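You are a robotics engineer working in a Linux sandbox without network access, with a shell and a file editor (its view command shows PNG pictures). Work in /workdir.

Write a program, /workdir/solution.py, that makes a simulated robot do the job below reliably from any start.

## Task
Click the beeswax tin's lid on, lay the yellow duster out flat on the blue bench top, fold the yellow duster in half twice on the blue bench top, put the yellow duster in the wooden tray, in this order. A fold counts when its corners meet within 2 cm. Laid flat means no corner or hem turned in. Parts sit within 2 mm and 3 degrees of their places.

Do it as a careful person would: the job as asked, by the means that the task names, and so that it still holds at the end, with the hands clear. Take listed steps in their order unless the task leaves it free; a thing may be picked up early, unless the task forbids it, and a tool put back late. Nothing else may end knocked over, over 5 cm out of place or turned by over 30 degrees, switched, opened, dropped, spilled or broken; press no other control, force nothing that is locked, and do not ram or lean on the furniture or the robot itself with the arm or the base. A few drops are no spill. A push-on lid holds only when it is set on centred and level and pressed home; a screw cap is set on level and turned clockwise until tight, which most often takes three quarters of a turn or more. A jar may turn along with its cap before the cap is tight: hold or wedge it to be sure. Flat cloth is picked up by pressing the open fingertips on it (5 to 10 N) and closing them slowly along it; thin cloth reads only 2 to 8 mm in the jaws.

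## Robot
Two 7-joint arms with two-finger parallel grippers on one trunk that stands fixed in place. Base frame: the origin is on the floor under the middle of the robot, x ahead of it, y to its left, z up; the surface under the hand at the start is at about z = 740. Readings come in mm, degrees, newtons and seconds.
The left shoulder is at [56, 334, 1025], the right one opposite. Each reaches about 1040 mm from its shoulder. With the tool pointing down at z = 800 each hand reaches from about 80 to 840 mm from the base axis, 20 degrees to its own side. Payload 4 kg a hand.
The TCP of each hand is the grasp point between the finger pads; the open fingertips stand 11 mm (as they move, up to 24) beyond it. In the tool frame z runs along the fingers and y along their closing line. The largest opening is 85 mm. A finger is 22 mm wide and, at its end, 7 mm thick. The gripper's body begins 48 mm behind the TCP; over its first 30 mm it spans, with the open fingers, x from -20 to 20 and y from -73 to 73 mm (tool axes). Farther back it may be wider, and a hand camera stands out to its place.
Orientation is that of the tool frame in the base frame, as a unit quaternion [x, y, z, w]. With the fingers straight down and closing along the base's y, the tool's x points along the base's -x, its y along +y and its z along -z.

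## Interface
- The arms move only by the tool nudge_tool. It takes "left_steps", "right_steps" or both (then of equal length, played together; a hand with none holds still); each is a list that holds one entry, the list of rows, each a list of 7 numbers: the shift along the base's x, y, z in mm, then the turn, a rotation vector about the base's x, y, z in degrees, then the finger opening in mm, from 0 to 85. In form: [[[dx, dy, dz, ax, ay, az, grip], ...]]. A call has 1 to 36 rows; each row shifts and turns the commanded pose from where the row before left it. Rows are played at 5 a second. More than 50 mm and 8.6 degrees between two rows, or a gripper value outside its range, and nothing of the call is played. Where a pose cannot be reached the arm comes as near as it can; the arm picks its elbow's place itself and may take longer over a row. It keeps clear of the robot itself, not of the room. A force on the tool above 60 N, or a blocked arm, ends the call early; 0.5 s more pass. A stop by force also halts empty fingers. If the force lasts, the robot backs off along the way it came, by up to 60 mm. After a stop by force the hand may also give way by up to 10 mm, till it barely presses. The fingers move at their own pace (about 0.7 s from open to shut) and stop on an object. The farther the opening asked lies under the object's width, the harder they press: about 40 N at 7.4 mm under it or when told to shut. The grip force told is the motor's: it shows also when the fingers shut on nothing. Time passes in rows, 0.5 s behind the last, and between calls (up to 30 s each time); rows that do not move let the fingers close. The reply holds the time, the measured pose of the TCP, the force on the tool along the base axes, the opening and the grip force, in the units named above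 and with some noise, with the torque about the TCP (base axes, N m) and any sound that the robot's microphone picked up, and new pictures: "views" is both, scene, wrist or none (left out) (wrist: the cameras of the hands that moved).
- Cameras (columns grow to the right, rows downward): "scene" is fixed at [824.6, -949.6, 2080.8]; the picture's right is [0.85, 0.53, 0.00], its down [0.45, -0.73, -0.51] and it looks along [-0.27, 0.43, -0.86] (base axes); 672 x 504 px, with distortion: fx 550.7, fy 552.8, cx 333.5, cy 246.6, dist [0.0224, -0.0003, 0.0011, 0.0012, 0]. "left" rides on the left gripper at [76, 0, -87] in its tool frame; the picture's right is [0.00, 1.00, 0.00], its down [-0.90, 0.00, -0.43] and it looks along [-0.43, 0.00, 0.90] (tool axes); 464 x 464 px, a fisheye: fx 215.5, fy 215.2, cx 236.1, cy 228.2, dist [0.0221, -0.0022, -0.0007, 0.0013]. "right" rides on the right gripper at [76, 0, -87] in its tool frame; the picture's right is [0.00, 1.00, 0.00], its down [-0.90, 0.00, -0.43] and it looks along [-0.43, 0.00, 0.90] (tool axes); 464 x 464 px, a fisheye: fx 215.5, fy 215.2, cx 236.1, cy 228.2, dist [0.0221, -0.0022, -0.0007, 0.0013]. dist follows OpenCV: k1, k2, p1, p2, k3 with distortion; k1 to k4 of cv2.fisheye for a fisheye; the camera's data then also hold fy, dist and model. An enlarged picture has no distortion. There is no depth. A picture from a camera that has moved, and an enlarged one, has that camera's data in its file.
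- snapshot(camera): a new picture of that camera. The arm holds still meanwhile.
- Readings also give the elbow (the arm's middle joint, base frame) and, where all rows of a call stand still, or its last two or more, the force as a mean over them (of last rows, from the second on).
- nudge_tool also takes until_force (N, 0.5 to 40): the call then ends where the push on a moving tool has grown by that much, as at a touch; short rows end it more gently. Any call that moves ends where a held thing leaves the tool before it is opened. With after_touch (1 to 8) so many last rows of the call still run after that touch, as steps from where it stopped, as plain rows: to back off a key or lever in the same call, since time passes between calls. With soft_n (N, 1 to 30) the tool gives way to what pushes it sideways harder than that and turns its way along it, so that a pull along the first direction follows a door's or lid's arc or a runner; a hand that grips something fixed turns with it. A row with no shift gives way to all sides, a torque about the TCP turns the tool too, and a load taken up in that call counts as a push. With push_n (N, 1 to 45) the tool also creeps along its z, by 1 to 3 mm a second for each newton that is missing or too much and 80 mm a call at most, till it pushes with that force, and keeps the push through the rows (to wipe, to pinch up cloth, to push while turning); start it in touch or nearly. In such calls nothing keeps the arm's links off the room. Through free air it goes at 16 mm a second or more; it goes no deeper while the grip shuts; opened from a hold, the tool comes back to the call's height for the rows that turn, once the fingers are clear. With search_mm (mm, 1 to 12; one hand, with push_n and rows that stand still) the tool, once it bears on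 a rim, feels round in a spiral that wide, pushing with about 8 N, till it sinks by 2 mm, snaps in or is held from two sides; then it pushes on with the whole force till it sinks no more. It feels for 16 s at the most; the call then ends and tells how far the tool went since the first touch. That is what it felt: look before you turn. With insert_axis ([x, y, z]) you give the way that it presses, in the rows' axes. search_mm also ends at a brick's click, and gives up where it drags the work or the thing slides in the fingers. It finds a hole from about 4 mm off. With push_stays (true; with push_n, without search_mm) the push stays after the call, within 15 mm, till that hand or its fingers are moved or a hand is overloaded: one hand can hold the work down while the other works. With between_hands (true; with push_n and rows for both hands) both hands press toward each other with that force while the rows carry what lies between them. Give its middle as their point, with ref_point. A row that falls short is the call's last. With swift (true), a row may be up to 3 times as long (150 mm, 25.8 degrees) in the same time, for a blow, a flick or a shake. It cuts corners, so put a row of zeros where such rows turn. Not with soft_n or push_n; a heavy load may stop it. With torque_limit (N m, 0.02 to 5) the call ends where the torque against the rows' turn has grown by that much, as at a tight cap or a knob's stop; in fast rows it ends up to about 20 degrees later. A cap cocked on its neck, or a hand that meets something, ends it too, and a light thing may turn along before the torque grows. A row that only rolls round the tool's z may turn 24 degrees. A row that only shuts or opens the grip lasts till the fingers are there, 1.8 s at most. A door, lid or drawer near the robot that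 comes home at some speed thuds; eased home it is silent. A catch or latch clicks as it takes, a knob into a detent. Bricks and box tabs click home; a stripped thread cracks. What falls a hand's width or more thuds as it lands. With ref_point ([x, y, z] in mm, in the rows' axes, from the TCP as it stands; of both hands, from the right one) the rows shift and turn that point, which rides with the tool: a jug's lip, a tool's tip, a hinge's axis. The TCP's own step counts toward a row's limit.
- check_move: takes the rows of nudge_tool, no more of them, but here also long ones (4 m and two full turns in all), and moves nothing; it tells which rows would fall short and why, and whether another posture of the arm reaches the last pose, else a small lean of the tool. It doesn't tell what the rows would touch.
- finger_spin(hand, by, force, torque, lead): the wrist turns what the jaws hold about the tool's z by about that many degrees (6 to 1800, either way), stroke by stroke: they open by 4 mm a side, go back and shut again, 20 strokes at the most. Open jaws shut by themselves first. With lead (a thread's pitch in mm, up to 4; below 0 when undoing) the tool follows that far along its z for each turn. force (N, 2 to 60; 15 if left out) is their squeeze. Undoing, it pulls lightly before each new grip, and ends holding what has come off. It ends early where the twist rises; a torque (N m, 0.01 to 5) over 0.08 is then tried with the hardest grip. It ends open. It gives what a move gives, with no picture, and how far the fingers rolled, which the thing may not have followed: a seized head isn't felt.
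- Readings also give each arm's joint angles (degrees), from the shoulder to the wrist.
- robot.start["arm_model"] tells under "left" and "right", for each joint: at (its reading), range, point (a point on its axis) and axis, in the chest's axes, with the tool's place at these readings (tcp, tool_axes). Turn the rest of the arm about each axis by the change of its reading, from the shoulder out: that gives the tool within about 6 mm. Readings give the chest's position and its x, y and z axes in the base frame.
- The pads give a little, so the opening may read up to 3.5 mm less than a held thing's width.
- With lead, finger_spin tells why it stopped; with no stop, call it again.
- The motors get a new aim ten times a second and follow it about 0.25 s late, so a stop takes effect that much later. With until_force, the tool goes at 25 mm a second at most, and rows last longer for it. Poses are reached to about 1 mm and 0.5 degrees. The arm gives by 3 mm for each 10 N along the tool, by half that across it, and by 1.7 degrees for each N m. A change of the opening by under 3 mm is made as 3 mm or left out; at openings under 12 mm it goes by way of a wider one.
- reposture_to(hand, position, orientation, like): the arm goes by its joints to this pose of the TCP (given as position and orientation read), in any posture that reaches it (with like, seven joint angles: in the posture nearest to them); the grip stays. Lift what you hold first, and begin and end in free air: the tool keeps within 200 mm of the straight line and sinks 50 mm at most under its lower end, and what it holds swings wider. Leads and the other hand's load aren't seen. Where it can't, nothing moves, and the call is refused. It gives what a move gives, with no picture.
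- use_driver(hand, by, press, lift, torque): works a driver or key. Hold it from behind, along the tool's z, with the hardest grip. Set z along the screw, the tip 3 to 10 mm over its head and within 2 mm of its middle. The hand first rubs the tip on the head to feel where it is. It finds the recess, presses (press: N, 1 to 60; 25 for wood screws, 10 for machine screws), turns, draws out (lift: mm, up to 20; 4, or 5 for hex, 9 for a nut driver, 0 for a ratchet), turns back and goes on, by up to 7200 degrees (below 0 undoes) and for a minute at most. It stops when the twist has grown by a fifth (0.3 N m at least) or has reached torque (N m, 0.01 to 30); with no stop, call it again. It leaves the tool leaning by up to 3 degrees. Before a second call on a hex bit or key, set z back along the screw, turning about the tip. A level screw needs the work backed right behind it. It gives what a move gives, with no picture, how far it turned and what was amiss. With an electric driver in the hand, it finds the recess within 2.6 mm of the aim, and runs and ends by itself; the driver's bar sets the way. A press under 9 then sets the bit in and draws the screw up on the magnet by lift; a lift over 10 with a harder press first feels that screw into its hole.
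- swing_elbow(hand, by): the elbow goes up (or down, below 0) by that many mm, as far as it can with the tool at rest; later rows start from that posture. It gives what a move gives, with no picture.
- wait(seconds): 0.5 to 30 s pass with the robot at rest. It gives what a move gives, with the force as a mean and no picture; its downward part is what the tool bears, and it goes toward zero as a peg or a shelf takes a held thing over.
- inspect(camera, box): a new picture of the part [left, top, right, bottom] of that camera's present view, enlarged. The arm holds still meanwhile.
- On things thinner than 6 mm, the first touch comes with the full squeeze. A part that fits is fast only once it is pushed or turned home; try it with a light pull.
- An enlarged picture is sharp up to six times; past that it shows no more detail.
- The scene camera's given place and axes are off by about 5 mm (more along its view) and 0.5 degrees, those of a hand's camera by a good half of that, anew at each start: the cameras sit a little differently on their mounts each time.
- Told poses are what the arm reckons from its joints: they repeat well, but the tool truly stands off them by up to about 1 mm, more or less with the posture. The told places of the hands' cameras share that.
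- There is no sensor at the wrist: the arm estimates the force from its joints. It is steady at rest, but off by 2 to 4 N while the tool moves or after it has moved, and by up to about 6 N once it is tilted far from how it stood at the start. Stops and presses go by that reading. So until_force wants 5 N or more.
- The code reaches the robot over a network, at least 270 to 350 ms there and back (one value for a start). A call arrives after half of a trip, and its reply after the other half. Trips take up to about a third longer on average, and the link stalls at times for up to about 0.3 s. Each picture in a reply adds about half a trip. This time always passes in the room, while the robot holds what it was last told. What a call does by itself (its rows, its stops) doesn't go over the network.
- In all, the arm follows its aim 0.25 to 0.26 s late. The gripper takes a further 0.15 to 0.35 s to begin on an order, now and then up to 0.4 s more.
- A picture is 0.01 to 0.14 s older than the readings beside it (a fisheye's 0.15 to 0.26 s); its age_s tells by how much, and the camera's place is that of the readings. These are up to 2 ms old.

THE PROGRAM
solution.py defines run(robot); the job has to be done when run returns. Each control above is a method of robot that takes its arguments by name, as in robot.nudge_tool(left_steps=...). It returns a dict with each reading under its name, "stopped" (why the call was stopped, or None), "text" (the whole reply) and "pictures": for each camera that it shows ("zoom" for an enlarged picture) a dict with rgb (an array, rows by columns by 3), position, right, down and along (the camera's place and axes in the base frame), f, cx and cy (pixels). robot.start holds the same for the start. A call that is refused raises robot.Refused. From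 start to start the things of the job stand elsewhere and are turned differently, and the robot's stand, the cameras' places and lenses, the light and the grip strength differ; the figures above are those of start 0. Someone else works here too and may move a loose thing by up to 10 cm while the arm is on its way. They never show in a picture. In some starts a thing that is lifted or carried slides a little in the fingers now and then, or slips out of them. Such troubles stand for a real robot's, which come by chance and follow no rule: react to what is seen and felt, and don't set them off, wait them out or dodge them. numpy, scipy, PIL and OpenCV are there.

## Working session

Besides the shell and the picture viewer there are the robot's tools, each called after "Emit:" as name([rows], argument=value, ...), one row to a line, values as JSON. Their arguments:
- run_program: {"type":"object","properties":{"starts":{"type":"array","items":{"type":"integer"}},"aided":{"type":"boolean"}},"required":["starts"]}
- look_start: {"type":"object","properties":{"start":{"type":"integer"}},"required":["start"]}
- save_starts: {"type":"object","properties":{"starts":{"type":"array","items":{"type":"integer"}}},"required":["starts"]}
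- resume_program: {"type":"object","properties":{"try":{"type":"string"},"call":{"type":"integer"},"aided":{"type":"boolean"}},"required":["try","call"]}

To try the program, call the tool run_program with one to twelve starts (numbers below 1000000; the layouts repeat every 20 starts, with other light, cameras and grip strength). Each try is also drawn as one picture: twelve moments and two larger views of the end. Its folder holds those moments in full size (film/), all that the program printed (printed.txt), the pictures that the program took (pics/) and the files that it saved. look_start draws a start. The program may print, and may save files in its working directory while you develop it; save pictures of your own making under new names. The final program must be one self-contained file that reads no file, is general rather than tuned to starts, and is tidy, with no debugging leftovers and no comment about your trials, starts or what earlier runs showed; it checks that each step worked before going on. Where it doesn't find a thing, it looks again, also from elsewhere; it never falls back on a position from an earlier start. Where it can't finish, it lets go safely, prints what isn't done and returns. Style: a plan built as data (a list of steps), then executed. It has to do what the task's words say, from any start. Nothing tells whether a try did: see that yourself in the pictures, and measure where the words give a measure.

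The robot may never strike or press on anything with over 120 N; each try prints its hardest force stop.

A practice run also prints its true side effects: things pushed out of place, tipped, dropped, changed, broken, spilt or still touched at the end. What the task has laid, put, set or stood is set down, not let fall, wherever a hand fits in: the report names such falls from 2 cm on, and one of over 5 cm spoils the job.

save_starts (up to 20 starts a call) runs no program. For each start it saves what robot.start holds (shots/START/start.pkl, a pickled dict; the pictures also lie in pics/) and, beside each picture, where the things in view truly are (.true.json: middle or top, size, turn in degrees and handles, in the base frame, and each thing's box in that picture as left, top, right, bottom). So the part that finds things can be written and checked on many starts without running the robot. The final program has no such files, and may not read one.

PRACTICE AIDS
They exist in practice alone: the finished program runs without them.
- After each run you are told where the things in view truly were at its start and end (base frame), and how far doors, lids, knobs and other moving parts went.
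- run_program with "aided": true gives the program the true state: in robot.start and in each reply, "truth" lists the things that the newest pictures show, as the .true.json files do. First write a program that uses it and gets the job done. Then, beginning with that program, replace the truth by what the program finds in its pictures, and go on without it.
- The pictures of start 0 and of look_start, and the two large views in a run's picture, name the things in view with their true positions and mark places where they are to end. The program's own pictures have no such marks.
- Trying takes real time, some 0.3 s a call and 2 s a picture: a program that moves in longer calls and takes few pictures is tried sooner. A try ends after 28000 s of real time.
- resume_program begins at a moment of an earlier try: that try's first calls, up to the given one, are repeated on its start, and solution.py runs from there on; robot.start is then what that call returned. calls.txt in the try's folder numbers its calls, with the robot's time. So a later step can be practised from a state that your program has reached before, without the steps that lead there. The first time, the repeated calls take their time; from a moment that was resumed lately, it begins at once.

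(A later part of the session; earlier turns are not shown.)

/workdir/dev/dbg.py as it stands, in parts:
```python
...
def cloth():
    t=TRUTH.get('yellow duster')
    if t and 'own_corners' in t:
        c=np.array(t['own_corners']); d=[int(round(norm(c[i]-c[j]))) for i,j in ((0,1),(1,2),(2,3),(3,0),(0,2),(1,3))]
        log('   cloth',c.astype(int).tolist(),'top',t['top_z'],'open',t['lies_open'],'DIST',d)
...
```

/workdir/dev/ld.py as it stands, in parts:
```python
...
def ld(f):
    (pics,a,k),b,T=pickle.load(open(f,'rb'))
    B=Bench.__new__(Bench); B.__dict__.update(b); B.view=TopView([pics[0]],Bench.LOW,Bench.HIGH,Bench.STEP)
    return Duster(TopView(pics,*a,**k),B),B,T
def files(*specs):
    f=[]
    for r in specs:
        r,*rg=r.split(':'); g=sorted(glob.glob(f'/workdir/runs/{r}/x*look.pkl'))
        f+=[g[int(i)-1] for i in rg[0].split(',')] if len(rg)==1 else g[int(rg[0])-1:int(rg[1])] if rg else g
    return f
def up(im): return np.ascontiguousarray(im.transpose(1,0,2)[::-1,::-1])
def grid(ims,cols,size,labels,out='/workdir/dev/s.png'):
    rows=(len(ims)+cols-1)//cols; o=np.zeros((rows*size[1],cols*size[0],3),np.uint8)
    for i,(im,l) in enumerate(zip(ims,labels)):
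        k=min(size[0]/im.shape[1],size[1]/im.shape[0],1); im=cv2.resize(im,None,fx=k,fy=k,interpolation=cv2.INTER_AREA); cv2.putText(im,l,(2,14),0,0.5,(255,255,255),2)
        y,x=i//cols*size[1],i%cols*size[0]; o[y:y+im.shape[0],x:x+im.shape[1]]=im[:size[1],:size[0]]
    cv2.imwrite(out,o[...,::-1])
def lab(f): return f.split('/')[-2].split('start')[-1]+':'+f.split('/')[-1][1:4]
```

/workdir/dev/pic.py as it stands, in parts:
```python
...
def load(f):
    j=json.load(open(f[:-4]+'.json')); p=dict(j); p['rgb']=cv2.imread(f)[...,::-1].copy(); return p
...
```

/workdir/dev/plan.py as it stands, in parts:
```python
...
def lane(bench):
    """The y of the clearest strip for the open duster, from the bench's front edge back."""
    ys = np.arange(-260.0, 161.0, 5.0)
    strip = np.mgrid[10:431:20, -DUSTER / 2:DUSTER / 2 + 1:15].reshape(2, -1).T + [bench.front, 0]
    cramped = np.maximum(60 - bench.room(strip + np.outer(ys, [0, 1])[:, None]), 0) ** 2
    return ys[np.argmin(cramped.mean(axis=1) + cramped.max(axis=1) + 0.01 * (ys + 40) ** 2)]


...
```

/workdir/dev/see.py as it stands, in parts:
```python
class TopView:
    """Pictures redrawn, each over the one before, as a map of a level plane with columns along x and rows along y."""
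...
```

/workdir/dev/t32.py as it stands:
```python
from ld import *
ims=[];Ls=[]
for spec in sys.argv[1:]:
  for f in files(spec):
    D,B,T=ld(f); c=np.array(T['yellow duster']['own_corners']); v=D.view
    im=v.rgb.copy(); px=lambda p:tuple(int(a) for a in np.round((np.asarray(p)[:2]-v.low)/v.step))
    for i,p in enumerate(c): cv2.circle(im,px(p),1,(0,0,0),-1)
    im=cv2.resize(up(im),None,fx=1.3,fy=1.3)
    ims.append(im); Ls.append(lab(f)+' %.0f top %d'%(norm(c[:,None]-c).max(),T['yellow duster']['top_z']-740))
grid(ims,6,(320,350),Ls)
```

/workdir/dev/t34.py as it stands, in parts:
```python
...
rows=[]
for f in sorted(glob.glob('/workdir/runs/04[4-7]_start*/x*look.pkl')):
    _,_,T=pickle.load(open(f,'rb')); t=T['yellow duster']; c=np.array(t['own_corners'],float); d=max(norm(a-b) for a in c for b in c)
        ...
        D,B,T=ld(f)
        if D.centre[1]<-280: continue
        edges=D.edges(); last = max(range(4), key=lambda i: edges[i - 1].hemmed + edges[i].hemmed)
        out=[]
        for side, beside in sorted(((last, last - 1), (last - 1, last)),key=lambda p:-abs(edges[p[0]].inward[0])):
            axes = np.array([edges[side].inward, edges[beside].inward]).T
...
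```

```bash
cd /workdir/dev; sed -e 's/04\[4-7\]_start\*/0[45]*_start*/; s/if D.centre\[1\]<-280: continue/if c[:,2].min()<744.5 or f.split("\/")[-2][:3] in ("040","041","042","043"): continue/; s/key=lambda p:-abs(edges\[p\[0\]\].inward\[0\])/key=lambda p:-abs(edges[p[0]].inward[1])/' t34.py > t36.py; python3 t36.py
```

```text
045 50:008 true 8 seen 15 top 39 | len 165 hem  -0 true [2 5 7 7] | len 177 hem   5 true [ 7  7 11 12]
047 71:021 true 11 seen 12 top 51 | len 158 hem  10 true [ 2  2  6 13] | len 172 hem   6 true [ 7 11 12 12]
046 58:010 true 12 seen 5 top 35 | len 166 hem   5 true [ 3  6  9 10] | len 171 hem   2 true [ 4  7  8 10]
046 58:012 true 12 seen 11 top 35 | len 164 hem   6 true [2 5 8 9] | len 175 hem   5 true [ 8 11 12 14]
046 58:013 true 12 seen 5 top 34 | len 165 hem   5 true [ 3  5  9 10] | len 171 hem   1 true [3 6 8 9]
046 58:011 true 13 seen 11 top 35 | len 166 hem   5 true [2 5 9 9] | len 175 hem   5 true [ 7 11 12 13]
046 58:009 true 13 seen 5 top 37 | len 162 hem   5 true [1 4 8 9] | len 171 hem   1 true [ 4  7  9 10]
046 61:012 true 14 seen 10 top 40 | len 169 hem   1 true [ 2  3  5 10] | len 175 hem   5 true [-2  3  7  8]
046 61:013 true 14 seen 10 top 40 | len 169 hem   2 true [ 2  3  5 10] | len 175 hem   5 true [-2  3  7  8]
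046 61:010 true 14 seen 10 top 39 | len 166 hem   1 true [ 2  3  5 12] | len 175 hem   5 true [-2  4  7  8]
046 61:014 true 14 seen 10 top 40 | len 170 hem   1 true [ 2  3  5 11] | len 175 hem   6 true [-2  3  7  8]
046 61:011 true 15 seen 11 top 40 | len 170 hem   1 true [ 3  4  6 12] | len 175 hem   6 true [-3  4  7  8]
045 44:012 true 15 seen 14 top 43 | len 164 hem  11 true [-1  5  7 14] | len 172 hem   8 true [ 5 12 13 15]
046 62:013 true 16 seen 25 top 35 | len 167 hem   0 true [2 2 4 5] | len 182 hem   1 true [-2  0 11 14]
046 62:014 true 16 seen 26 top 35 | len 167 hem   0 true [1 2 2 4] | len 183 hem   1 true [-1  1 13 15]
046 62:015 true 16 seen 29 top 33 | len 165 hem   1 true [0 1 1 4] | len 185 hem   3 true [ 0  2 14 15]
046 57:009 true 16 seen 16 top 39 | len 172 hem  14 true [11 25 26 27] | len 174 hem   1 true [-4 -1  0  1]
046 57:010 true 16 seen 16 top 36 | len 173 hem  14 true [11 25 26 27] | len 174 hem   1 true [-4 -1  0  1]
046 57:011 true 16 seen 15 top 35 | len 173 hem  13 true [ 9 23 24 25] | len 174 hem   1 true [-3  0  0  2]
046 57:013 true 16 seen 15 top 35 | len 171 hem  13 true [ 9 23 24 25] | len 173 hem   1 true [-4 -1 -1  1]
046 62:016 true 16 seen 27 top 33 | len 165 hem   1 true [0 2 2 4] | len 184 hem   2 true [-2  0 13 14]
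044 33:011 true 17 seen 13 top 28 | len 174 hem  10 true [ 0  2  4 16] | len 174 hem   2 true [ 8 10 12 12]
046 62:012 true 17 seen 24 top 41 | len 157 hem   0 true [1 1 3 5] | len 182 hem   1 true [-2 -1 11 14]
046 57:012 true 17 seen 16 top 36 | len 171 hem  14 true [ 9 23 25 25] | len 174 hem   1 true [-4 -1  0  2]
047 66:018 true 19 seen 11 top 44 | len 162 hem   5 true [ 3  8  8 20] | len 175 hem   4 true [ 1  3 10 10]
052 41:003 true 20 seen 27 top 35 | len 168 hem   7 true [10 10 10 13] | len 183 hem   2 true [ 8 15 17 27]
050 41:001 true 21 seen 26 top 35 | len 172 hem  15 true [ 6  7  9 23] | len 181 hem   0 true [ 7 13 17 23]
050 41:002 true 21 seen 28 top 34 | len 172 hem  14 true [ 4  5  8 21] | len 182 hem   0 true [ 7 13 17 23]
050 41:003 true 21 seen 27 top 31 | len 173 hem  14 true [ 5  6  9 22] | len 182 hem   1 true [ 7 14 17 23]
052 41:001 true 21 seen 30 top 42 | len 169 hem  16 true [ 6  7  8 25] | len 183 hem   0 true [ 8 16 17 21]
046 56:014 true 21 seen 37 top 44 | len 169 hem  16 true [ 0  0  0 16] | len 187 hem   4 true [11 24 25 25]
046 56:016 true 21 seen 41 top 44 | len 167 hem  16 true [ 0  1  1 15] | len 189 hem   7 true [14 29 29 30]
047 72:010 true 21 seen 21 top 44 | len 162 hem  14 true [ 8  9 11 21] | len 178 hem   4 true [ 6  8  9 11]
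046 56:015 true 22 seen 35 top 44 | len 166 hem  16 true [ 0  0  1 16] | len 185 hem   3 true [10 23 24 25]
050 41:004 true 22 seen 35 top 32 | len 173 hem  12 true [ 8  8  9 22] | len 186 hem   1 true [ 8 13 17 24]
051 41:004 true 22 seen 43 top 31 | len 171 hem  16 true [12 12 12 26] | len 190 hem   5 true [13 25 26 29]
047 70:018 true 22 seen 19 top 47 | len 172 hem  18 true [ 7 16 19 27] | len 172 hem   0 true [3 3 6 6]
046 56:013 true 23 seen 38 top 48 | len 168 hem  16 true [ 1  1  3 17] | len 187 hem   7 true [15 27 28 28]
046 52:013 true 23 seen 24 top 35 | len 170 hem  17 true [ 7  7  8 27] | len 178 hem   1 true [ 4 11 14 16]
046 56:012 true 23 seen 39 top 50 | len 161 hem  15 true [ 0  0  0 16] | len 188 hem   6 true [13 29 29 30]
046 52:014 true 23 seen 23 top 32 | len 172 hem  17 true [ 7  7  8 27] | len 178 hem  -1 true [ 2  9 12 14]
051 41:002 true 23 seen 30 top 28 | len 174 hem  17 true [13 14 14 28] | len 182 hem   1 true [ 9 17 19 25]
046 52:016 true 24 seen 26 top 33 | len 169 hem  17 true [ 5  5  6 26] | len 180 hem   1 true [ 4 11 14 16]
045 41:008 true 24 seen 35 top 33 | len 174 hem  17 true [ 8  9  9 27] | len 185 hem  -0 true [ 7 18 20 24]
046 52:017 true 24 seen 23 top 32 | len 171 hem  17 true [ 6  6  7 27] | len 178 hem   0 true [ 2 10 13 15]
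046 52:015 true 24 seen 26 top 32 | len 172 hem  17 true [ 5  6  7 27] | len 180 hem   1 true [ 4 10 14 17]
051 41:003 true 25 seen 38 top 27 | len 175 hem  17 true [ 7  8  8 26] | len 187 hem   3 true [11 25 26 29]
051 41:001 true 25 seen 28 top 33 | len 172 hem  17 true [ 6  7  8 27] | len 181 hem   1 true [ 7 17 19 25]
044 30:008 true 27 seen 13 top 44 | len 168 hem  13 true [ 5  8 17 25] | len 172 hem   2 true [-1  3 19 19]
045 45:010 true 28 seen 42 top 42 | len 164 hem   7 true [-2  6 13 14] | len 191 hem   2 true [10 12 31 34]
052 41:002 true 31 seen 36 top 35 | len 172 hem  12 true [14 14 14 22] | len 187 hem   3 true [ 8 20 21 36]
045 46:008 true 31 seen 76 top 43 | len 183 hem  37 true [11 12 13 39] | len 175 hem  66 true [ 8  8 10 12]
044 38:009 true 33 seen 71 top 37 | len 181 hem  28 true [ 1  1 13 26] | len 169 hem  65 true [ 2  4  5 24]
047 74:019 true 33 seen 69 top 48 | len 166 hem  25 true [-1  2 13 31] | len 171 hem  64 true [-2  0  1  3]
046 63:018 true 36 seen 70 top 44 | len 174 hem  20 true [ 2 19 21 22] | len 181 hem  67 true [-2  1 19 29]
045 43:014 true 37 seen 53 top 42 | len 183 hem  25 true [ 8 34 41 44] | len 183 hem  46 true [-2  0 13 15]
046 63:017 true 38 seen 71 top 44 | len 173 hem  21 true [ 2 19 20 23] | len 182 hem  68 true [-2  2 20 30]
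046 63:016 true 38 seen 72 top 44 | len 175 hem  21 true [ 2 19 21 23] | len 181 hem  69 true [-2  2 20 31]
044 35:011 true 38 seen 28 top 33 | len 176 hem  23 true [ 0  2 20 32] | len 178 hem  12 true [ 4 16 25 28]
044 30:015 true 39 seen 75 top 37 | len 190 hem  40 true [10 12 30 46] | len 169 hem  63 true [-3  7  8 19]
046 63:015 true 40 seen 72 top 45 | len 176 hem  22 true [ 3 20 22 25] | len 181 hem  69 true [-2  1 21 32]
046 54:020 true 46 seen 33 top 39 | len 180 hem  26 true [ 0 10 21 37] | len 177 hem  20 true [ 4 15 26 31]
046 54:016 true 46 seen 37 top 51 | len 167 hem  26 true [-1  9 21 38] | len 177 hem  26 true [ 5 15 24 29]
046 54:017 true 47 seen 35 top 41 | len 177 hem  26 true [-1 10 20 38] | len 177 hem  22 true [ 5 15 26 32]
046 54:018 true 47 seen 35 top 40 | len 178 hem  27 true [-1 10 20 38] | len 178 hem  23 true [ 5 16 27 33]
046 54:019 true 47 seen 34 top 39 | len 178 hem  26 true [-1 10 20 37] | len 179 hem  22 true [ 6 17 28 33]
```

```bash
cd /workdir/dev; python3 t32.py 052_start41:1,2,3 051_start41:2,3,4 047_start66:18 047_start70:18 047_start71:21 047_start72:10 047_start74:19 046_start52:13 046_start57:9 046_start58:9 046_start62:12 046_start56:12 045_start46:8 045_start44:12
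```

```text
(no output)
```

View /workdir/dev/s.png

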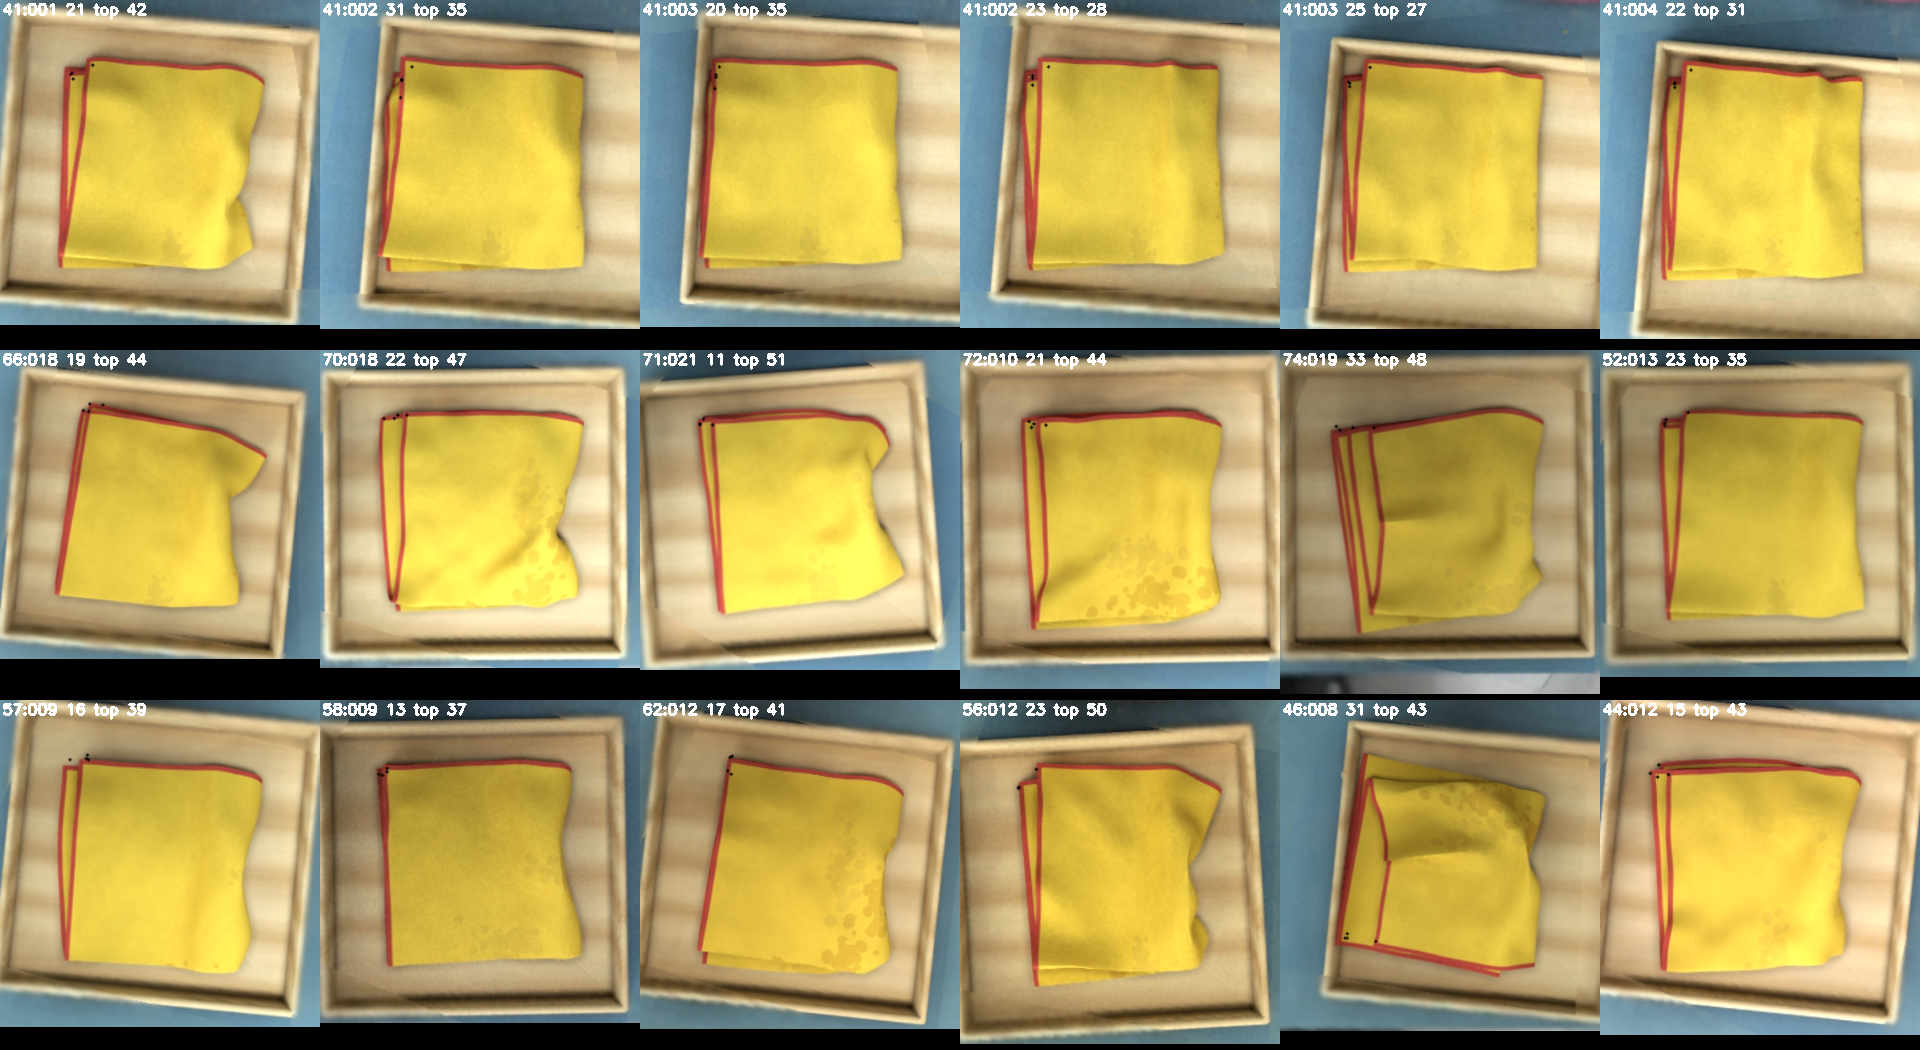

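```bash
cd /workdir; python3 - <<'E'
import json,glob
for d in sorted(glob.glob('shots/*'),key=lambda d:int(d.split('/')[-1]))[:22]:
    f=glob.glob(d+'/pics/*scene*.true.json')
    if not f: continue
    t=json.load(open(f[0])); t=t if isinstance(t,list) else t.get('things',t)
    for o in t:
        if 'tray' in o['name']: print(d,{k:v for k,v in o.items() if k not in('box','name')})
E
cd dev; python3 sm.py '047_start6[4578]' | cut -c1-170; grep -h TRAY ../runs/04[67]_start{66,70,71,72,74,52,57}/log.txt | grep -v "IN TRAY" | cut -c1-170
```

```text
shots/0 {'top': [391.0, -471.0, 745.0], 'size': [233.0, 223.0], 'yaw': -87.0}
shots/1 {'top': [483.0, -326.0, 745.0], 'size': [233.0, 223.0], 'yaw': -95.0}
shots/2 {'top': [531.0, -470.0, 745.0], 'size': [233.0, 223.0], 'yaw': -96.0}
shots/3 {'top': [427.0, -437.0, 745.0], 'size': [233.0, 223.0], 'yaw': -91.0}
shots/4 {'top': [388.0, -473.0, 745.0], 'size': [233.0, 223.0], 'yaw': -96.0}
shots/5 {'top': [489.0, -358.0, 745.0], 'size': [233.0, 223.0], 'yaw': -94.0}
shots/6 {'top': [523.0, -404.0, 745.0], 'size': [233.0, 223.0], 'yaw': -95.0}
shots/7 {'top': [491.0, -460.0, 745.0], 'size': [233.0, 223.0], 'yaw': -91.0}
shots/8 {'top': [380.0, -414.0, 745.0], 'size': [233.0, 223.0], 'yaw': -94.0}
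shots/8 {'centre': [380.0, -414.0, 755.0], 'size': [245.0, 235.0, 30.0], 'yaw': -94.0, 'tilt': 0, 'foot_top_z': [740.0, 770.0]}
shots/9 {'top': [477.0, -574.0, 745.0], 'size': [233.0, 223.0], 'yaw': -84.0}
shots/10 {'top': [414.0, -450.0, 745.0], 'size': [233.0, 223.0], 'yaw': -90.0}
shots/11 {'top': [384.0, -520.0, 745.0], 'size': [233.0, 223.0], 'yaw': -85.0}
shots/12 {'top': [485.0, -452.0, 745.0], 'size': [233.0, 223.0], 'yaw': -89.0}
shots/13 {'top': [575.0, -466.0, 745.0], 'size': [233.0, 223.0], 'yaw': -87.0}
shots/14 {'top': [518.0, -420.0, 745.0], 'size': [233.0, 223.0], 'yaw': -90.0}
shots/14 {'centre': [518.0, -420.0, 755.0], 'size': [245.0, 235.0, 30.0], 'yaw': -90.0, 'tilt': 0, 'foot_top_z': [740.0, 770.0]}
shots/15 {'top': [531.0, -483.0, 745.0], 'size': [233.0, 223.0], 'yaw': -92.0}
shots/15 {'centre': [531.0, -483.0, 755.0], 'size': [245.0, 235.0, 30.0], 'yaw': -92.0, 'tilt': 0, 'foot_top_z': [740.0, 770.0]}
shots/16 {'top': [445.0, -406.0, 745.0], 'size': [233.0, 223.0], 'yaw': -87.0}
shots/17 {'top': [438.0, -425.0, 745.0], 'size': [233.0, 223.0], 'yaw': -96.0}
shots/18 {'top': [415.0, -485.0, 745.0], 'size': [233.0, 223.0], 'yaw': -89.0}
shots/19 {'top': [587.0, -475.0, 745.0], 'size': [233.0, 223.0], 'yaw': -97.0}
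===== 047_start64
 !stopped in row 2 (left hand): the held t
 1 #61 t91 A0.23 h0.61 000 fl[53,33,27,21] s201,166,124,149 | o0.21 [112,167,74,136,89,229] => tip tn99 g3.1/22
 2 #78 t126 A0.51 h0.41 000 fl[] s353,142,402,59 | o0.48 [285,214,222,163,87,436] => tip tn0 g2.9/22
 3 #97 t165 A0.52 h0.43 000 fl[89] s299,162,319,140 | o0.48 [117,122,238,241,7,353] => pair129 tn-58 g4.1/21 2.4/22 taut157 (rp) (rp)
 4 #121 t234 A0.80 h0.71 000 fl[11] s293,335,198,336 | o0.76 [107,305,260,331,345,370] => pair217 tn-5 g2.4/22 2.4/22 taut217 FWD
 5 #145 t272 A0.81 h0.70 000 fl[] s298,262,324,276 | o0.78 [315,275,286,253,428,357] => slide_in tn0
 6 #159 t291 A1.00 h0.92 000 fl[] s302,329,323,321 | o0.94 [317,324,297,287,474,386] => pair313 tn-2 g2.4/22 3.1/22 LEFT (rp)
 7 #185 t344 A0.35 h0.42 000 fl[52,27] s139,317,60,335 | o0.33 [249,31,53,297,273,53] => pair262 tn-89 g6.5/11 3.6/22 taut258
 8 #206 t390 A0.30 h0.17 000 fl[] s397,9,391,10 | o0.29 [270,58,59,314,322,53] => tip tn-18 g6.5/17
 9 #223 t422 A0.36 h0.30 000 fl[] s354,28,409,148 | o0.34 [271,170,120,305,423,88] => tip tn-125 g3.1/22
10 #240 t453 A0.39 h0.33 000 fl[37] s433,20,436,14 | o0.38 [209,243,314,136,438,126] => pair138 tn-52 g6.7/11 3.1/8 taut184 (rp)
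11 #261 t505 A0.38 h0.58 000 fl[48,41,34,17] s392,161,308,73 | o0.36 [312,120,286,148,389,186] => pair322 tn16 g1.7/22 2.4/22
12 #279 t547 A0.48 h0.63 000 fl[54,44] s312,263,421,35 | o0.46 [323,257,267,165,429,204] => pair142 tn53 g5.3/15 3.1/22 taut194
13 #302 t599 A0.34 h0.66 000 fl[61,32,32,23] s166,221,266,162 | o0.32 [265,168,258,169,154,260] => tip tn-110 g3.1/22
14 #321 t636 A0.51 h0.53 000 fl[68] s346,216,217,168 | o0.47 [93,100,299,296,99,375] => pair293 tn-10 g2.9/21 2.4/22
15 #341 t678 A0.46 h0.65 000 fl[41,39,31,17] s276,286,346,64 | o0.43 [270,275,261,279,20,370] => pair133 tn45 g2.4/22 4.1/22 taut129
16 #359 t716 A0.39 h0.56 000 fl[76,34,25] s310,250,224,99 | o0.36 [268,275,231,209,27,306] => pair264 tn35 g11.3/22 2.9/22 slack280
17 #380 t764 A0.41 h0.48 000 fl[] s313,49,289,257 | o0.39 [221,215,303,115,195,321]
===== 047_start65
 1 #51 t77 A0.22 h0.47 000 fl[50,49,41] s188,137,120,153 | o0.22 [108,161,99,126,79,224] => tip tn90 g3.1/44
 2 #68 t110 A0.41 h0.42 000 fl[] s414,121,338,38 | o0.4 [267,179,236,148,89,414] => tip tn40 g2.8/44
 3 #85 t144 A0.45 h0.74 000 fl[82,70,42,16] s331,106,330,73 | o0.44 [172,82,274,287,119,330] => pair269 tn-16 g4.0/15 4.0/44
 4 #104 t182 A0.37 h0.54 000 fl[72] s371,62,393,3 | o0.36 [109,163,292,296,69,388] => pair303 tn28 g3.1/10 2.8/11
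 5 #122 t219 A0.47 h0.58 000 fl[26] s75,278,368,281 | o0.45 [310,287,317,268,67,325] => pair165 tn-48 g2.8/9 4.7/27 taut156 (rp)
 6 #143 t265 A0.43 h0.45 000 fl[85,83,13] s65,293,272,294 | o0.41 [241,259,265,132,137,328] => pair180 tn105 g2.5/19 2.5/44 taut219
 7 #165 t309 A0.70 h0.64 000 fl[83] s250,300,283,212 | o0.67 [99,189,301,266,254,315] => pair185 tn-70 g2.5/44 2.5/44 taut181
 8 #188 t352 A0.75 h0.53 000 fl[36] s276,274,286,294 | o0.72 [232,265,275,260,364,364] => pair225 tn89 g1.9/44 2.5/44 taut222 FWD
 9 #210 t391 A0.83 h0.81 000 fl[] s327,264,325,264 | o0.82 [273,323,284,324,442,411] => slide_in tn0
10 #224 t410 A1.04 h1.00 100 fl[] s327,332,327,332 | o1.0 [334,333,329,325,477,456] => smooth tn0
11 #243 t445 A0.34 h0.70 000 fl[27,25,25] s241,83,259,154 | o0.33 [97,172,279,238,90,157] => pair181 tn63 g3.1/44 1.6/43 taut271
12 #262 t487 A0.49 h0.72 000 fl[] s308,320,287,70 | o0.47 [89,250,316,245,163,263] => pair197 tn-58 g2.5/44 2.5/18 taut185
13 #281 t526 A0.87 h0.68 000 fl[49] s325,294,304,267 | o0.83 [324,245,282,233,405,364] => pair285 tn6 g2.5/18 2.8/12 FWD (rp)
14 #302 t566 A0.82 h0.77 000 fl[] s327,261,329,256 | o0.82 [310,279,328,270,435,407] => slide_in tn0
15 #316 t586 A1.03 h1.00 000 fl[] s328,320,326,329 | o1.0 [318,321,330,332,479,439] => pair289 tn91 g5.6/8 7.1/26 FWD
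16 #336 t621 A0.80 h0.77 000 fl[] s329,261,329,247 | o0.81 [273,313,264,329,428,407] => slide_in tn0
17 #350 t640 A1.04 h1.00 100 fl[] s333,322,330,330 | o1.0 [328,323,329,329,477,447] => smooth tn0
18 #371 t674 A0.36 h0.71 000 fl[31,22] s12,280,186,296 | o0.35 [53,165,298,228,184,184] => pair172 tn-72 g1.6/44 1.6/44 slack280
19 #392 t721 A0.82 h0.74 000 fl[68,14] s328,255,324,285 | o0.8 [214,303,258,329,422,363]
===== 047_start67
 1 #50 t76 A0.23 h0.47 000 fl[54,18] s161,186,126,141 | o0.22 [112,166,67,72,83,181] => tip tn-75 g2.9/42 (rp)
 2 #69 t116 A0.32 h0.63 000 fl[55,14,10] s310,34,310,106 | o0.3 [37,165,122,267,179,240] => tip tn-125 g2.0/42
 3 #88 t151 A0.44 h0.90 000 fl[46] s392,34,376,99 | o0.43 [314,166,157,272,409,179] => pair281 tn4 g24.9/0 27.9/0 !the pinch did not take the cloth well
 4 #102 t172 A0.41 h0.91 000 fl[51] s388,25,360,112 | o0.41 [312,157,153,257,399,163] => pair261 tn4 g3.3/42 3.3/13 taut246
 5 #121 t211 A0.41 h0.67 000 fl[71] s370,25,431,92 | o0.4 [295,208,162,284,433,167] => tip tn125 g2.0/33
 6 #138 t244 A0.40 h0.47 000 fl[23] s307,34,421,198 | o0.4 [259,173,293,195,397,120] => pair144 tn84 g2.0/41 2.9/13 taut265
 7 #157 t289 A1.01 h0.99 000 fl[15] s321,303,318,330 | o0.97 [311,311,294,280,449,394] => pair293 tn85 g2.9/13 3.3/11 FWD
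 8 #177 t325 A0.81 h0.77 000 fl[] s327,267,306,254 | o0.8 [309,288,308,256,420,398] => slide_in tn0
 9 #191 t344 A1.04 h1.00 000 fl[] s334,322,310,334 | o1.0 [319,314,308,307,468,412] => pair305 tn-3 g2.0/41 2.9/16 !stopped in row 13 (right hand): the forc
10 #213 t398 A0.19 h0.49 000 fl[47,13] s169,90,166,129 | o0.2 [125,97,79,127,168,56] => tip tn-45 g3.3/42
11 #230 t429 A0.43 h0.67 000 fl[78,39] s304,122,288,136 | o0.42 [70,224,116,298,189,320] => pair193 tn-17 g2.9/17 4.4/11 taut196
12 #249 t468 A0.43 h0.63 000 fl[81] s339,44,334,151 | o0.4 [148,165,185,291,220,318] => pair130 tn-19 g2.9/8 2.4/42 taut254
13 #268 t513 A0.98 h0.96 000 fl[] s329,312,292,321 | o0.93 [294,301,298,330,442,422] => pair285 tn-8 g2.4/42 2.4/42 FWD
14 #289 t551 A0.82 h0.74 000 fl[] s332,261,325,260 | o0.82 [268,326,271,324,422,423] => slide_in tn0
15 #303 t570 A1.04 h1.00 100 fl[] s330,329,326,334 | o1.0 [334,328,333,332,470,468] => smooth tn0
16 #321 t600 A1.03 h1.00 100 fl[] s327,328,330,333 | o0.99 [335,333,330,330,470,469] => fold_once tn0 g2.4/15 2.4/42
17 #341 t638 A0.53 h0.68 010 fl[] s336,167,335,170 | o0.52 [3,336,5,332,336,332] => fold_again tn-89 g3.5/42 4.0/41
18 #362 t680 A0.28 h0.58 000 fl[32,20] s195,140,163,159 | o0.27 [8,35,2,43,42,37] => tip tn120 g4.0/12
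19 #379 t714 A0.30 h0.62 000 fl[20,19] s212,150,150,165 | o0.29 [179,31,6,205,205,34] => tip tn90 g2.4/42 (rp)
20 #400 t763 A0.32 h0.51 000 fl[49] s281,98,310,110 | o0.31 [209,65,241,104,227,211]
===== 047_start68
 !the tin or its lid is not where it was s
 1 #58 t85 A0.22 h0.56 000 fl[52,41] s195,166,122,152 | o0.22 [113,156,105,133,74,243] => tip tn97 g2.3/25
 2 #75 t119 A0.49 h0.58 000 fl[] s370,80,389,25 | o0.47 [201,139,273,216,68,412] => pair250 tn3 g3.7/25 2.8/11 slack280
 3 #94 t158 A0.69 h0.75 000 fl[] s323,297,328,159 | o0.67 [326,111,313,312,225,406] => pair277 tn32 g2.3/24 2.3/26 FWD (rp)
 4 #117 t201 A0.84 h0.81 000 fl[] s331,277,326,262 | o0.83 [323,268,330,286,439,417] => slide_in tn0
 5 #135 t223 A1.04 h1.00 100 fl[] s327,335,330,334 | o1.0 [329,337,331,335,473,470] => smooth tn0
 6 #153 t255 A1.04 h1.00 100 fl[] s329,332,336,330 | o1.0 [330,334,335,334,472,471] => fold_once tn-3 g2.3/24 2.3/25
 7 #171 t290 A0.55 h0.68 000 fl[21,17] s327,167,332,178 | o0.51 [330,69,338,21,359,309] => pair190 tn-57 !something hard lies under the fingers
 8 #192 t319 A0.40 h0.27 000 fl[16] s306,84,300,163 | o0.51 [330,69,338,21,359,309] => tip tn165 g2.3/10
 9 #209 t357 A0.40 h0.33 000 fl[] s290,96,266,179 | o0.38 [162,83,180,163,112,263] => tip tn85 g3.2/10
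10 #226 t388 A0.53 h0.19 000 fl[54] s300,182,252,195 | o0.5 [171,183,221,284,80,394] => pair174 tn-46 g13.1/25 2.8/25 taut272 (rp)
11 #248 t441 A0.97 h0.95 000 fl[] s327,302,328,314 | o0.94 [298,317,331,318,468,424] => pair245 tn86 !stopped in row 2 (left hand): the arm wa
12 #257 t452 A0.97 h0.97 000 fl[] s328,303,330,317 | o0.94 [298,317,331,318,468,424] => pair205 tn-2 g2.3/25 2.3/11 taut222 FWD (rp)
13 #280 t502 A0.26 h0.54 000 fl[] s112,244,122,236 | o0.76 [313,274,328,278,437,409] => tip tn-180 g2.1/25
14 #295 t541 A0.28 h0.29 000 fl[20] s210,116,243,98 | o0.26 [87,58,77,126,138,91] => tip tn-170 g2.3/25
15 #314 t578 A0.35 h0.38 000 fl[] s262,161,335,55 | o0.33 [170,88,240,195,138,318] => tip tn153 g4.4/16
16 #331 t613 A0.59 h0.48 000 fl[] s316,194,334,144 | o0.56 [122,273,115,260,153,382] => pair125 tn-33 g2.3/25 3.2/25 taut120
17 #352 t654 A0.67 h0.71 000 fl[59,16] s177,301,199,287 | o0.64 [154,188,246,285,271,335] => pair263 tn89 g6.0/3 2.3/24 taut245
18 #377 t712 A0.85 h0.57 000 fl[47] s275,298,297,331 | o0.8 [267,226,307,268,340,413] => pair262 tn81 g2.1/25 2.3/25 taut257 FWD
19 #397 t748 A0.57 h0.60 010 fl[] s338,182,318,175 | o0.64 [319,75,306,174,303,357]
   TRAY Tray(centre=array([ 525., -402.]), yaw=-4, match=0.7464843988418579) {'name': 'duster tray', 'top': [523.0, -404.0, 745.0], 'size': [233.0, 223.0], 'yaw': -95.0}
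   TRAY Tray(centre=array([ 417., -449.]), yaw=0, match=0.7455867528915405) {'name': 'duster tray', 'top': [414.0, -450.0, 745.0], 'size': [233.0, 223.0], 'yaw': -90.0}
   TRAY Tray(centre=array([ 387., -521.]), yaw=4, match=0.7933593988418579) {'name': 'duster tray', 'top': [384.0, -521.0, 745.0], 'size': [233.0, 223.0], 'yaw': -85.0}
   TRAY Tray(centre=array([ 489., -448.]), yaw=0, match=0.8115265369415283) {'name': 'duster tray', 'top': [486.0, -452.0, 745.0], 'size': [233.0, 223.0], 'yaw': -89.0}
   TRAY Tray(centre=array([ 516., -416.]), yaw=0, match=0.7840083241462708) {'name': 'duster tray', 'top': [518.0, -420.0, 745.0], 'size': [233.0, 223.0], 'yaw': -90.0}
   TRAY Tray(centre=array([ 486., -450.]), yaw=0, match=0.8416407704353333) {'name': 'duster tray', 'top': [486.0, -452.0, 745.0], 'size': [233.0, 223.0], 'yaw': -89.0}
   TRAY Tray(centre=array([ 433., -423.]), yaw=-6, match=0.7875000238418579) {'name': 'duster tray', 'top': [438.0, -425.0, 745.0], 'size': [233.0, 223.0], 'yaw': -96.0}
```

```bash
cd /workdir/dev; python3 - <<'E'
from ld import *
ims=[];Ls=[]
for f in files('047_start68:1,5,6,7,8,9,11,12,13,14,15,19'):
    (pics,a,k),b,T=pickle.load(open(f,'rb'))
    v=TopView([pics[0]],(200,-450),(950,450),2.0); im=v.rgb.copy(); px=lambda p:tuple(int(a) for a in np.round((np.asarray(p)[:2]-v.low)/v.step))
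    cv2.circle(im,px(b['tin']),16,(255,0,0),1)
    t=T['beeswax tin']['centre']; cv2.circle(im,px(t),3,(0,0,0),-1)
    ims.append(up(im)); Ls.append(lab(f)+' tin %s'%(np.array(t).astype(int),))
grid(ims,4,(450,375),Ls)
E
tail -12 ../runs/047_start68/printed.txt
```

```text
click the tin's lid on: the tin or its lid is not where it was seen
lay the duster out flat: something hard lies under the fingers
lay the duster out flat: stopped in row 2 (left hand): the arm was blocked (arm near the other arm); the commanded pose is now the measured one
CAP
```

View /workdir/dev/s.png

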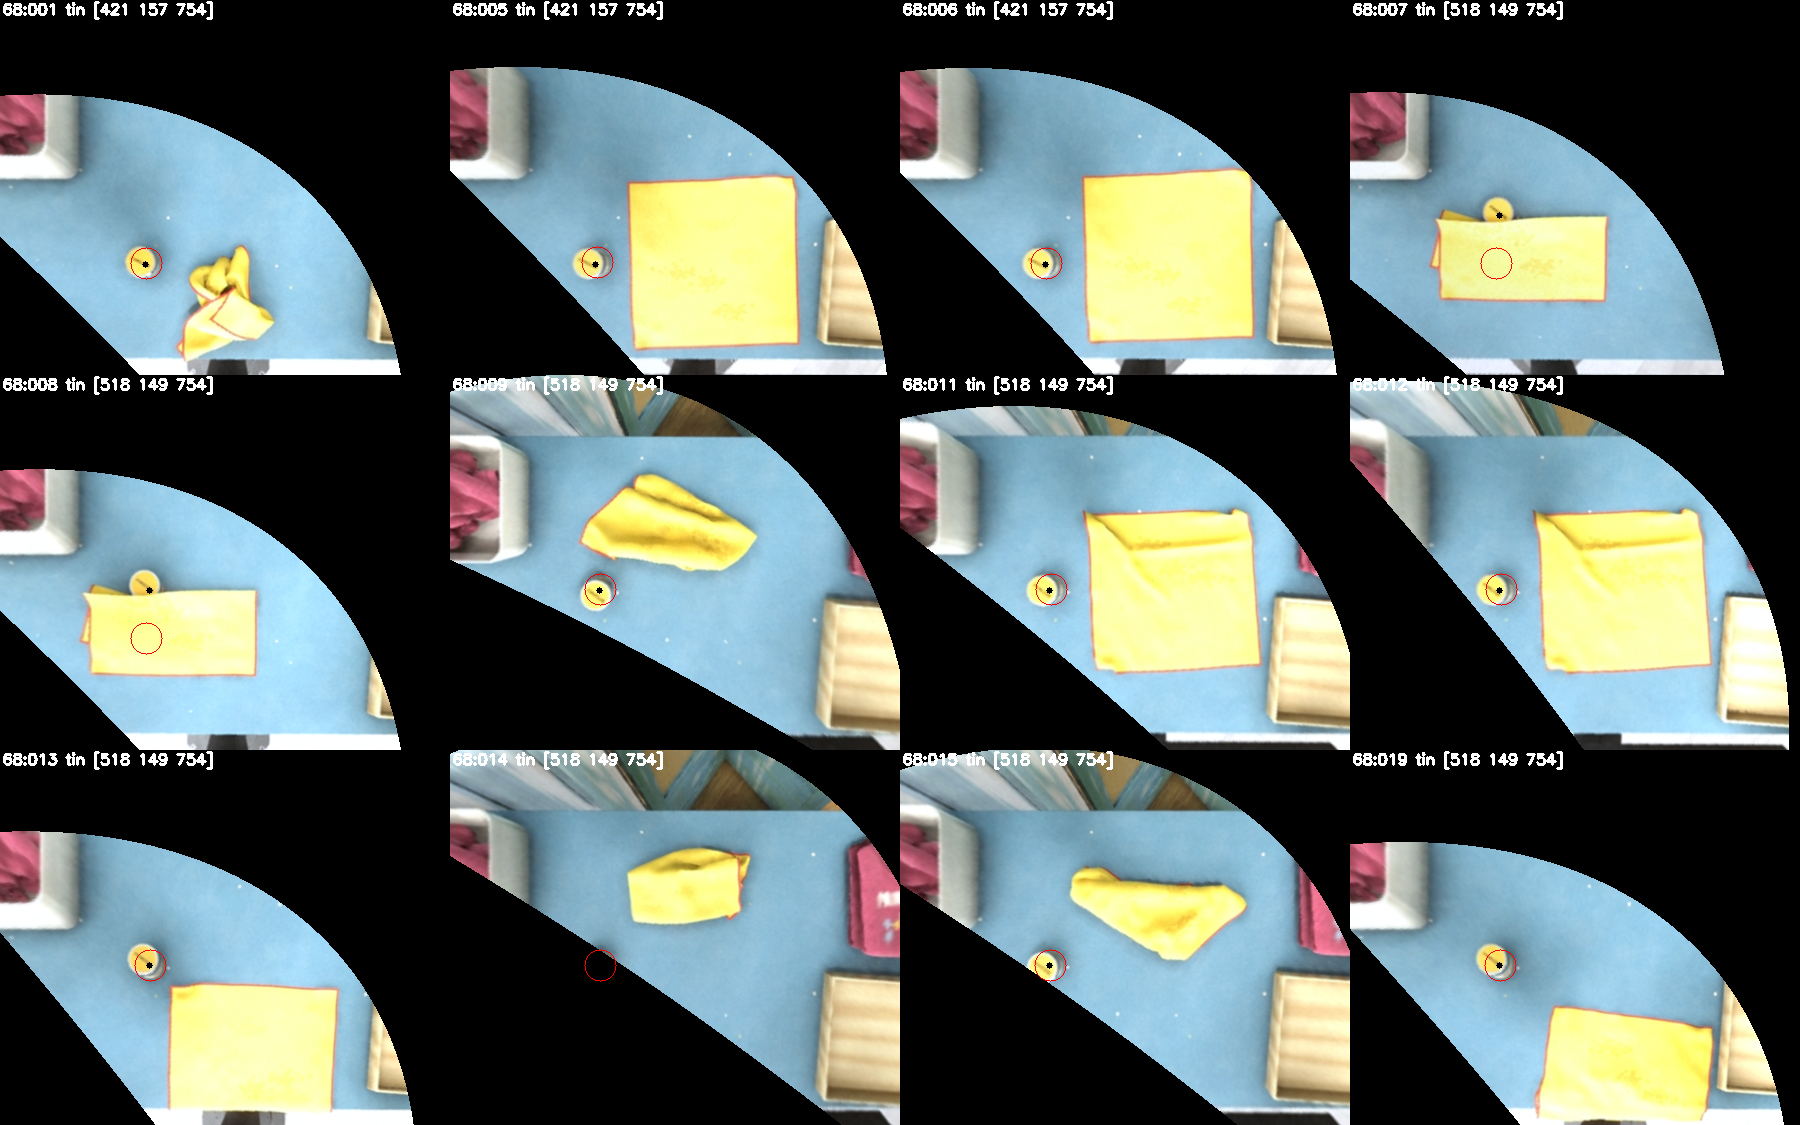

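```bash
cd /workdir/dev; python3 - <<'E'
from ld import *
ims=[];Ls=[]
for f in files('047_start68:4,5,6,13,19'):
    D,B,T=ld(f); print(lab(f),'lane',lane(B),'front',B.front,B.ends,np.median(D.view.rgb[D.mask],axis=0))
    im=np.dstack([B.bare*255,np.clip(B.distances*2,0,255),B.view.cloth(B)[0]*255]).astype(np.uint8); ims.append(up(im)); Ls.append(lab(f))
    ims.append(up(D.view.rgb)); Ls.append('rgb')
    ims.append(up(np.dstack([D.view.yellow*255,D.mask*255,D.view.blue*255]).astype(np.uint8))); Ls.append('masks')
    pics=D.view if 0 else pickle.load(open(f,'rb'))[0][0]
    ims.append(pics[0]['rgb']); Ls.append('raw')
grid(ims,4,(420,300),Ls)
E
grep -n "BENCH" ../runs/047_start68/log.txt | cut -c1-250
```

```text
68:004 lane -85.0 front 234.0 [-604.  584.] [255. 255. 126.]
68:005 lane 110.0 front 234.0 [-604.  584.] [255. 255. 122.]
68:006 lane 100.0 front 234.0 [-604.  584.] [255. 255. 125.]
68:013 lane 150.0 front 234.0 [-604.  584.] [255. 255. 142.]
68:019 lane -80.0 front 234.0 [-604.  584.] [255. 255. 123.]
6:   BENCH 234.0 [-604.  584.] {'left': array([1. , 1.1, 1.1]), 'right': array([1., 1., 1.])} {'name': 'blue bench top', 'top': [528.0, -10.0, 740.0], 'size': [1180.0, 580.0], 'yaw': -90.0}
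```

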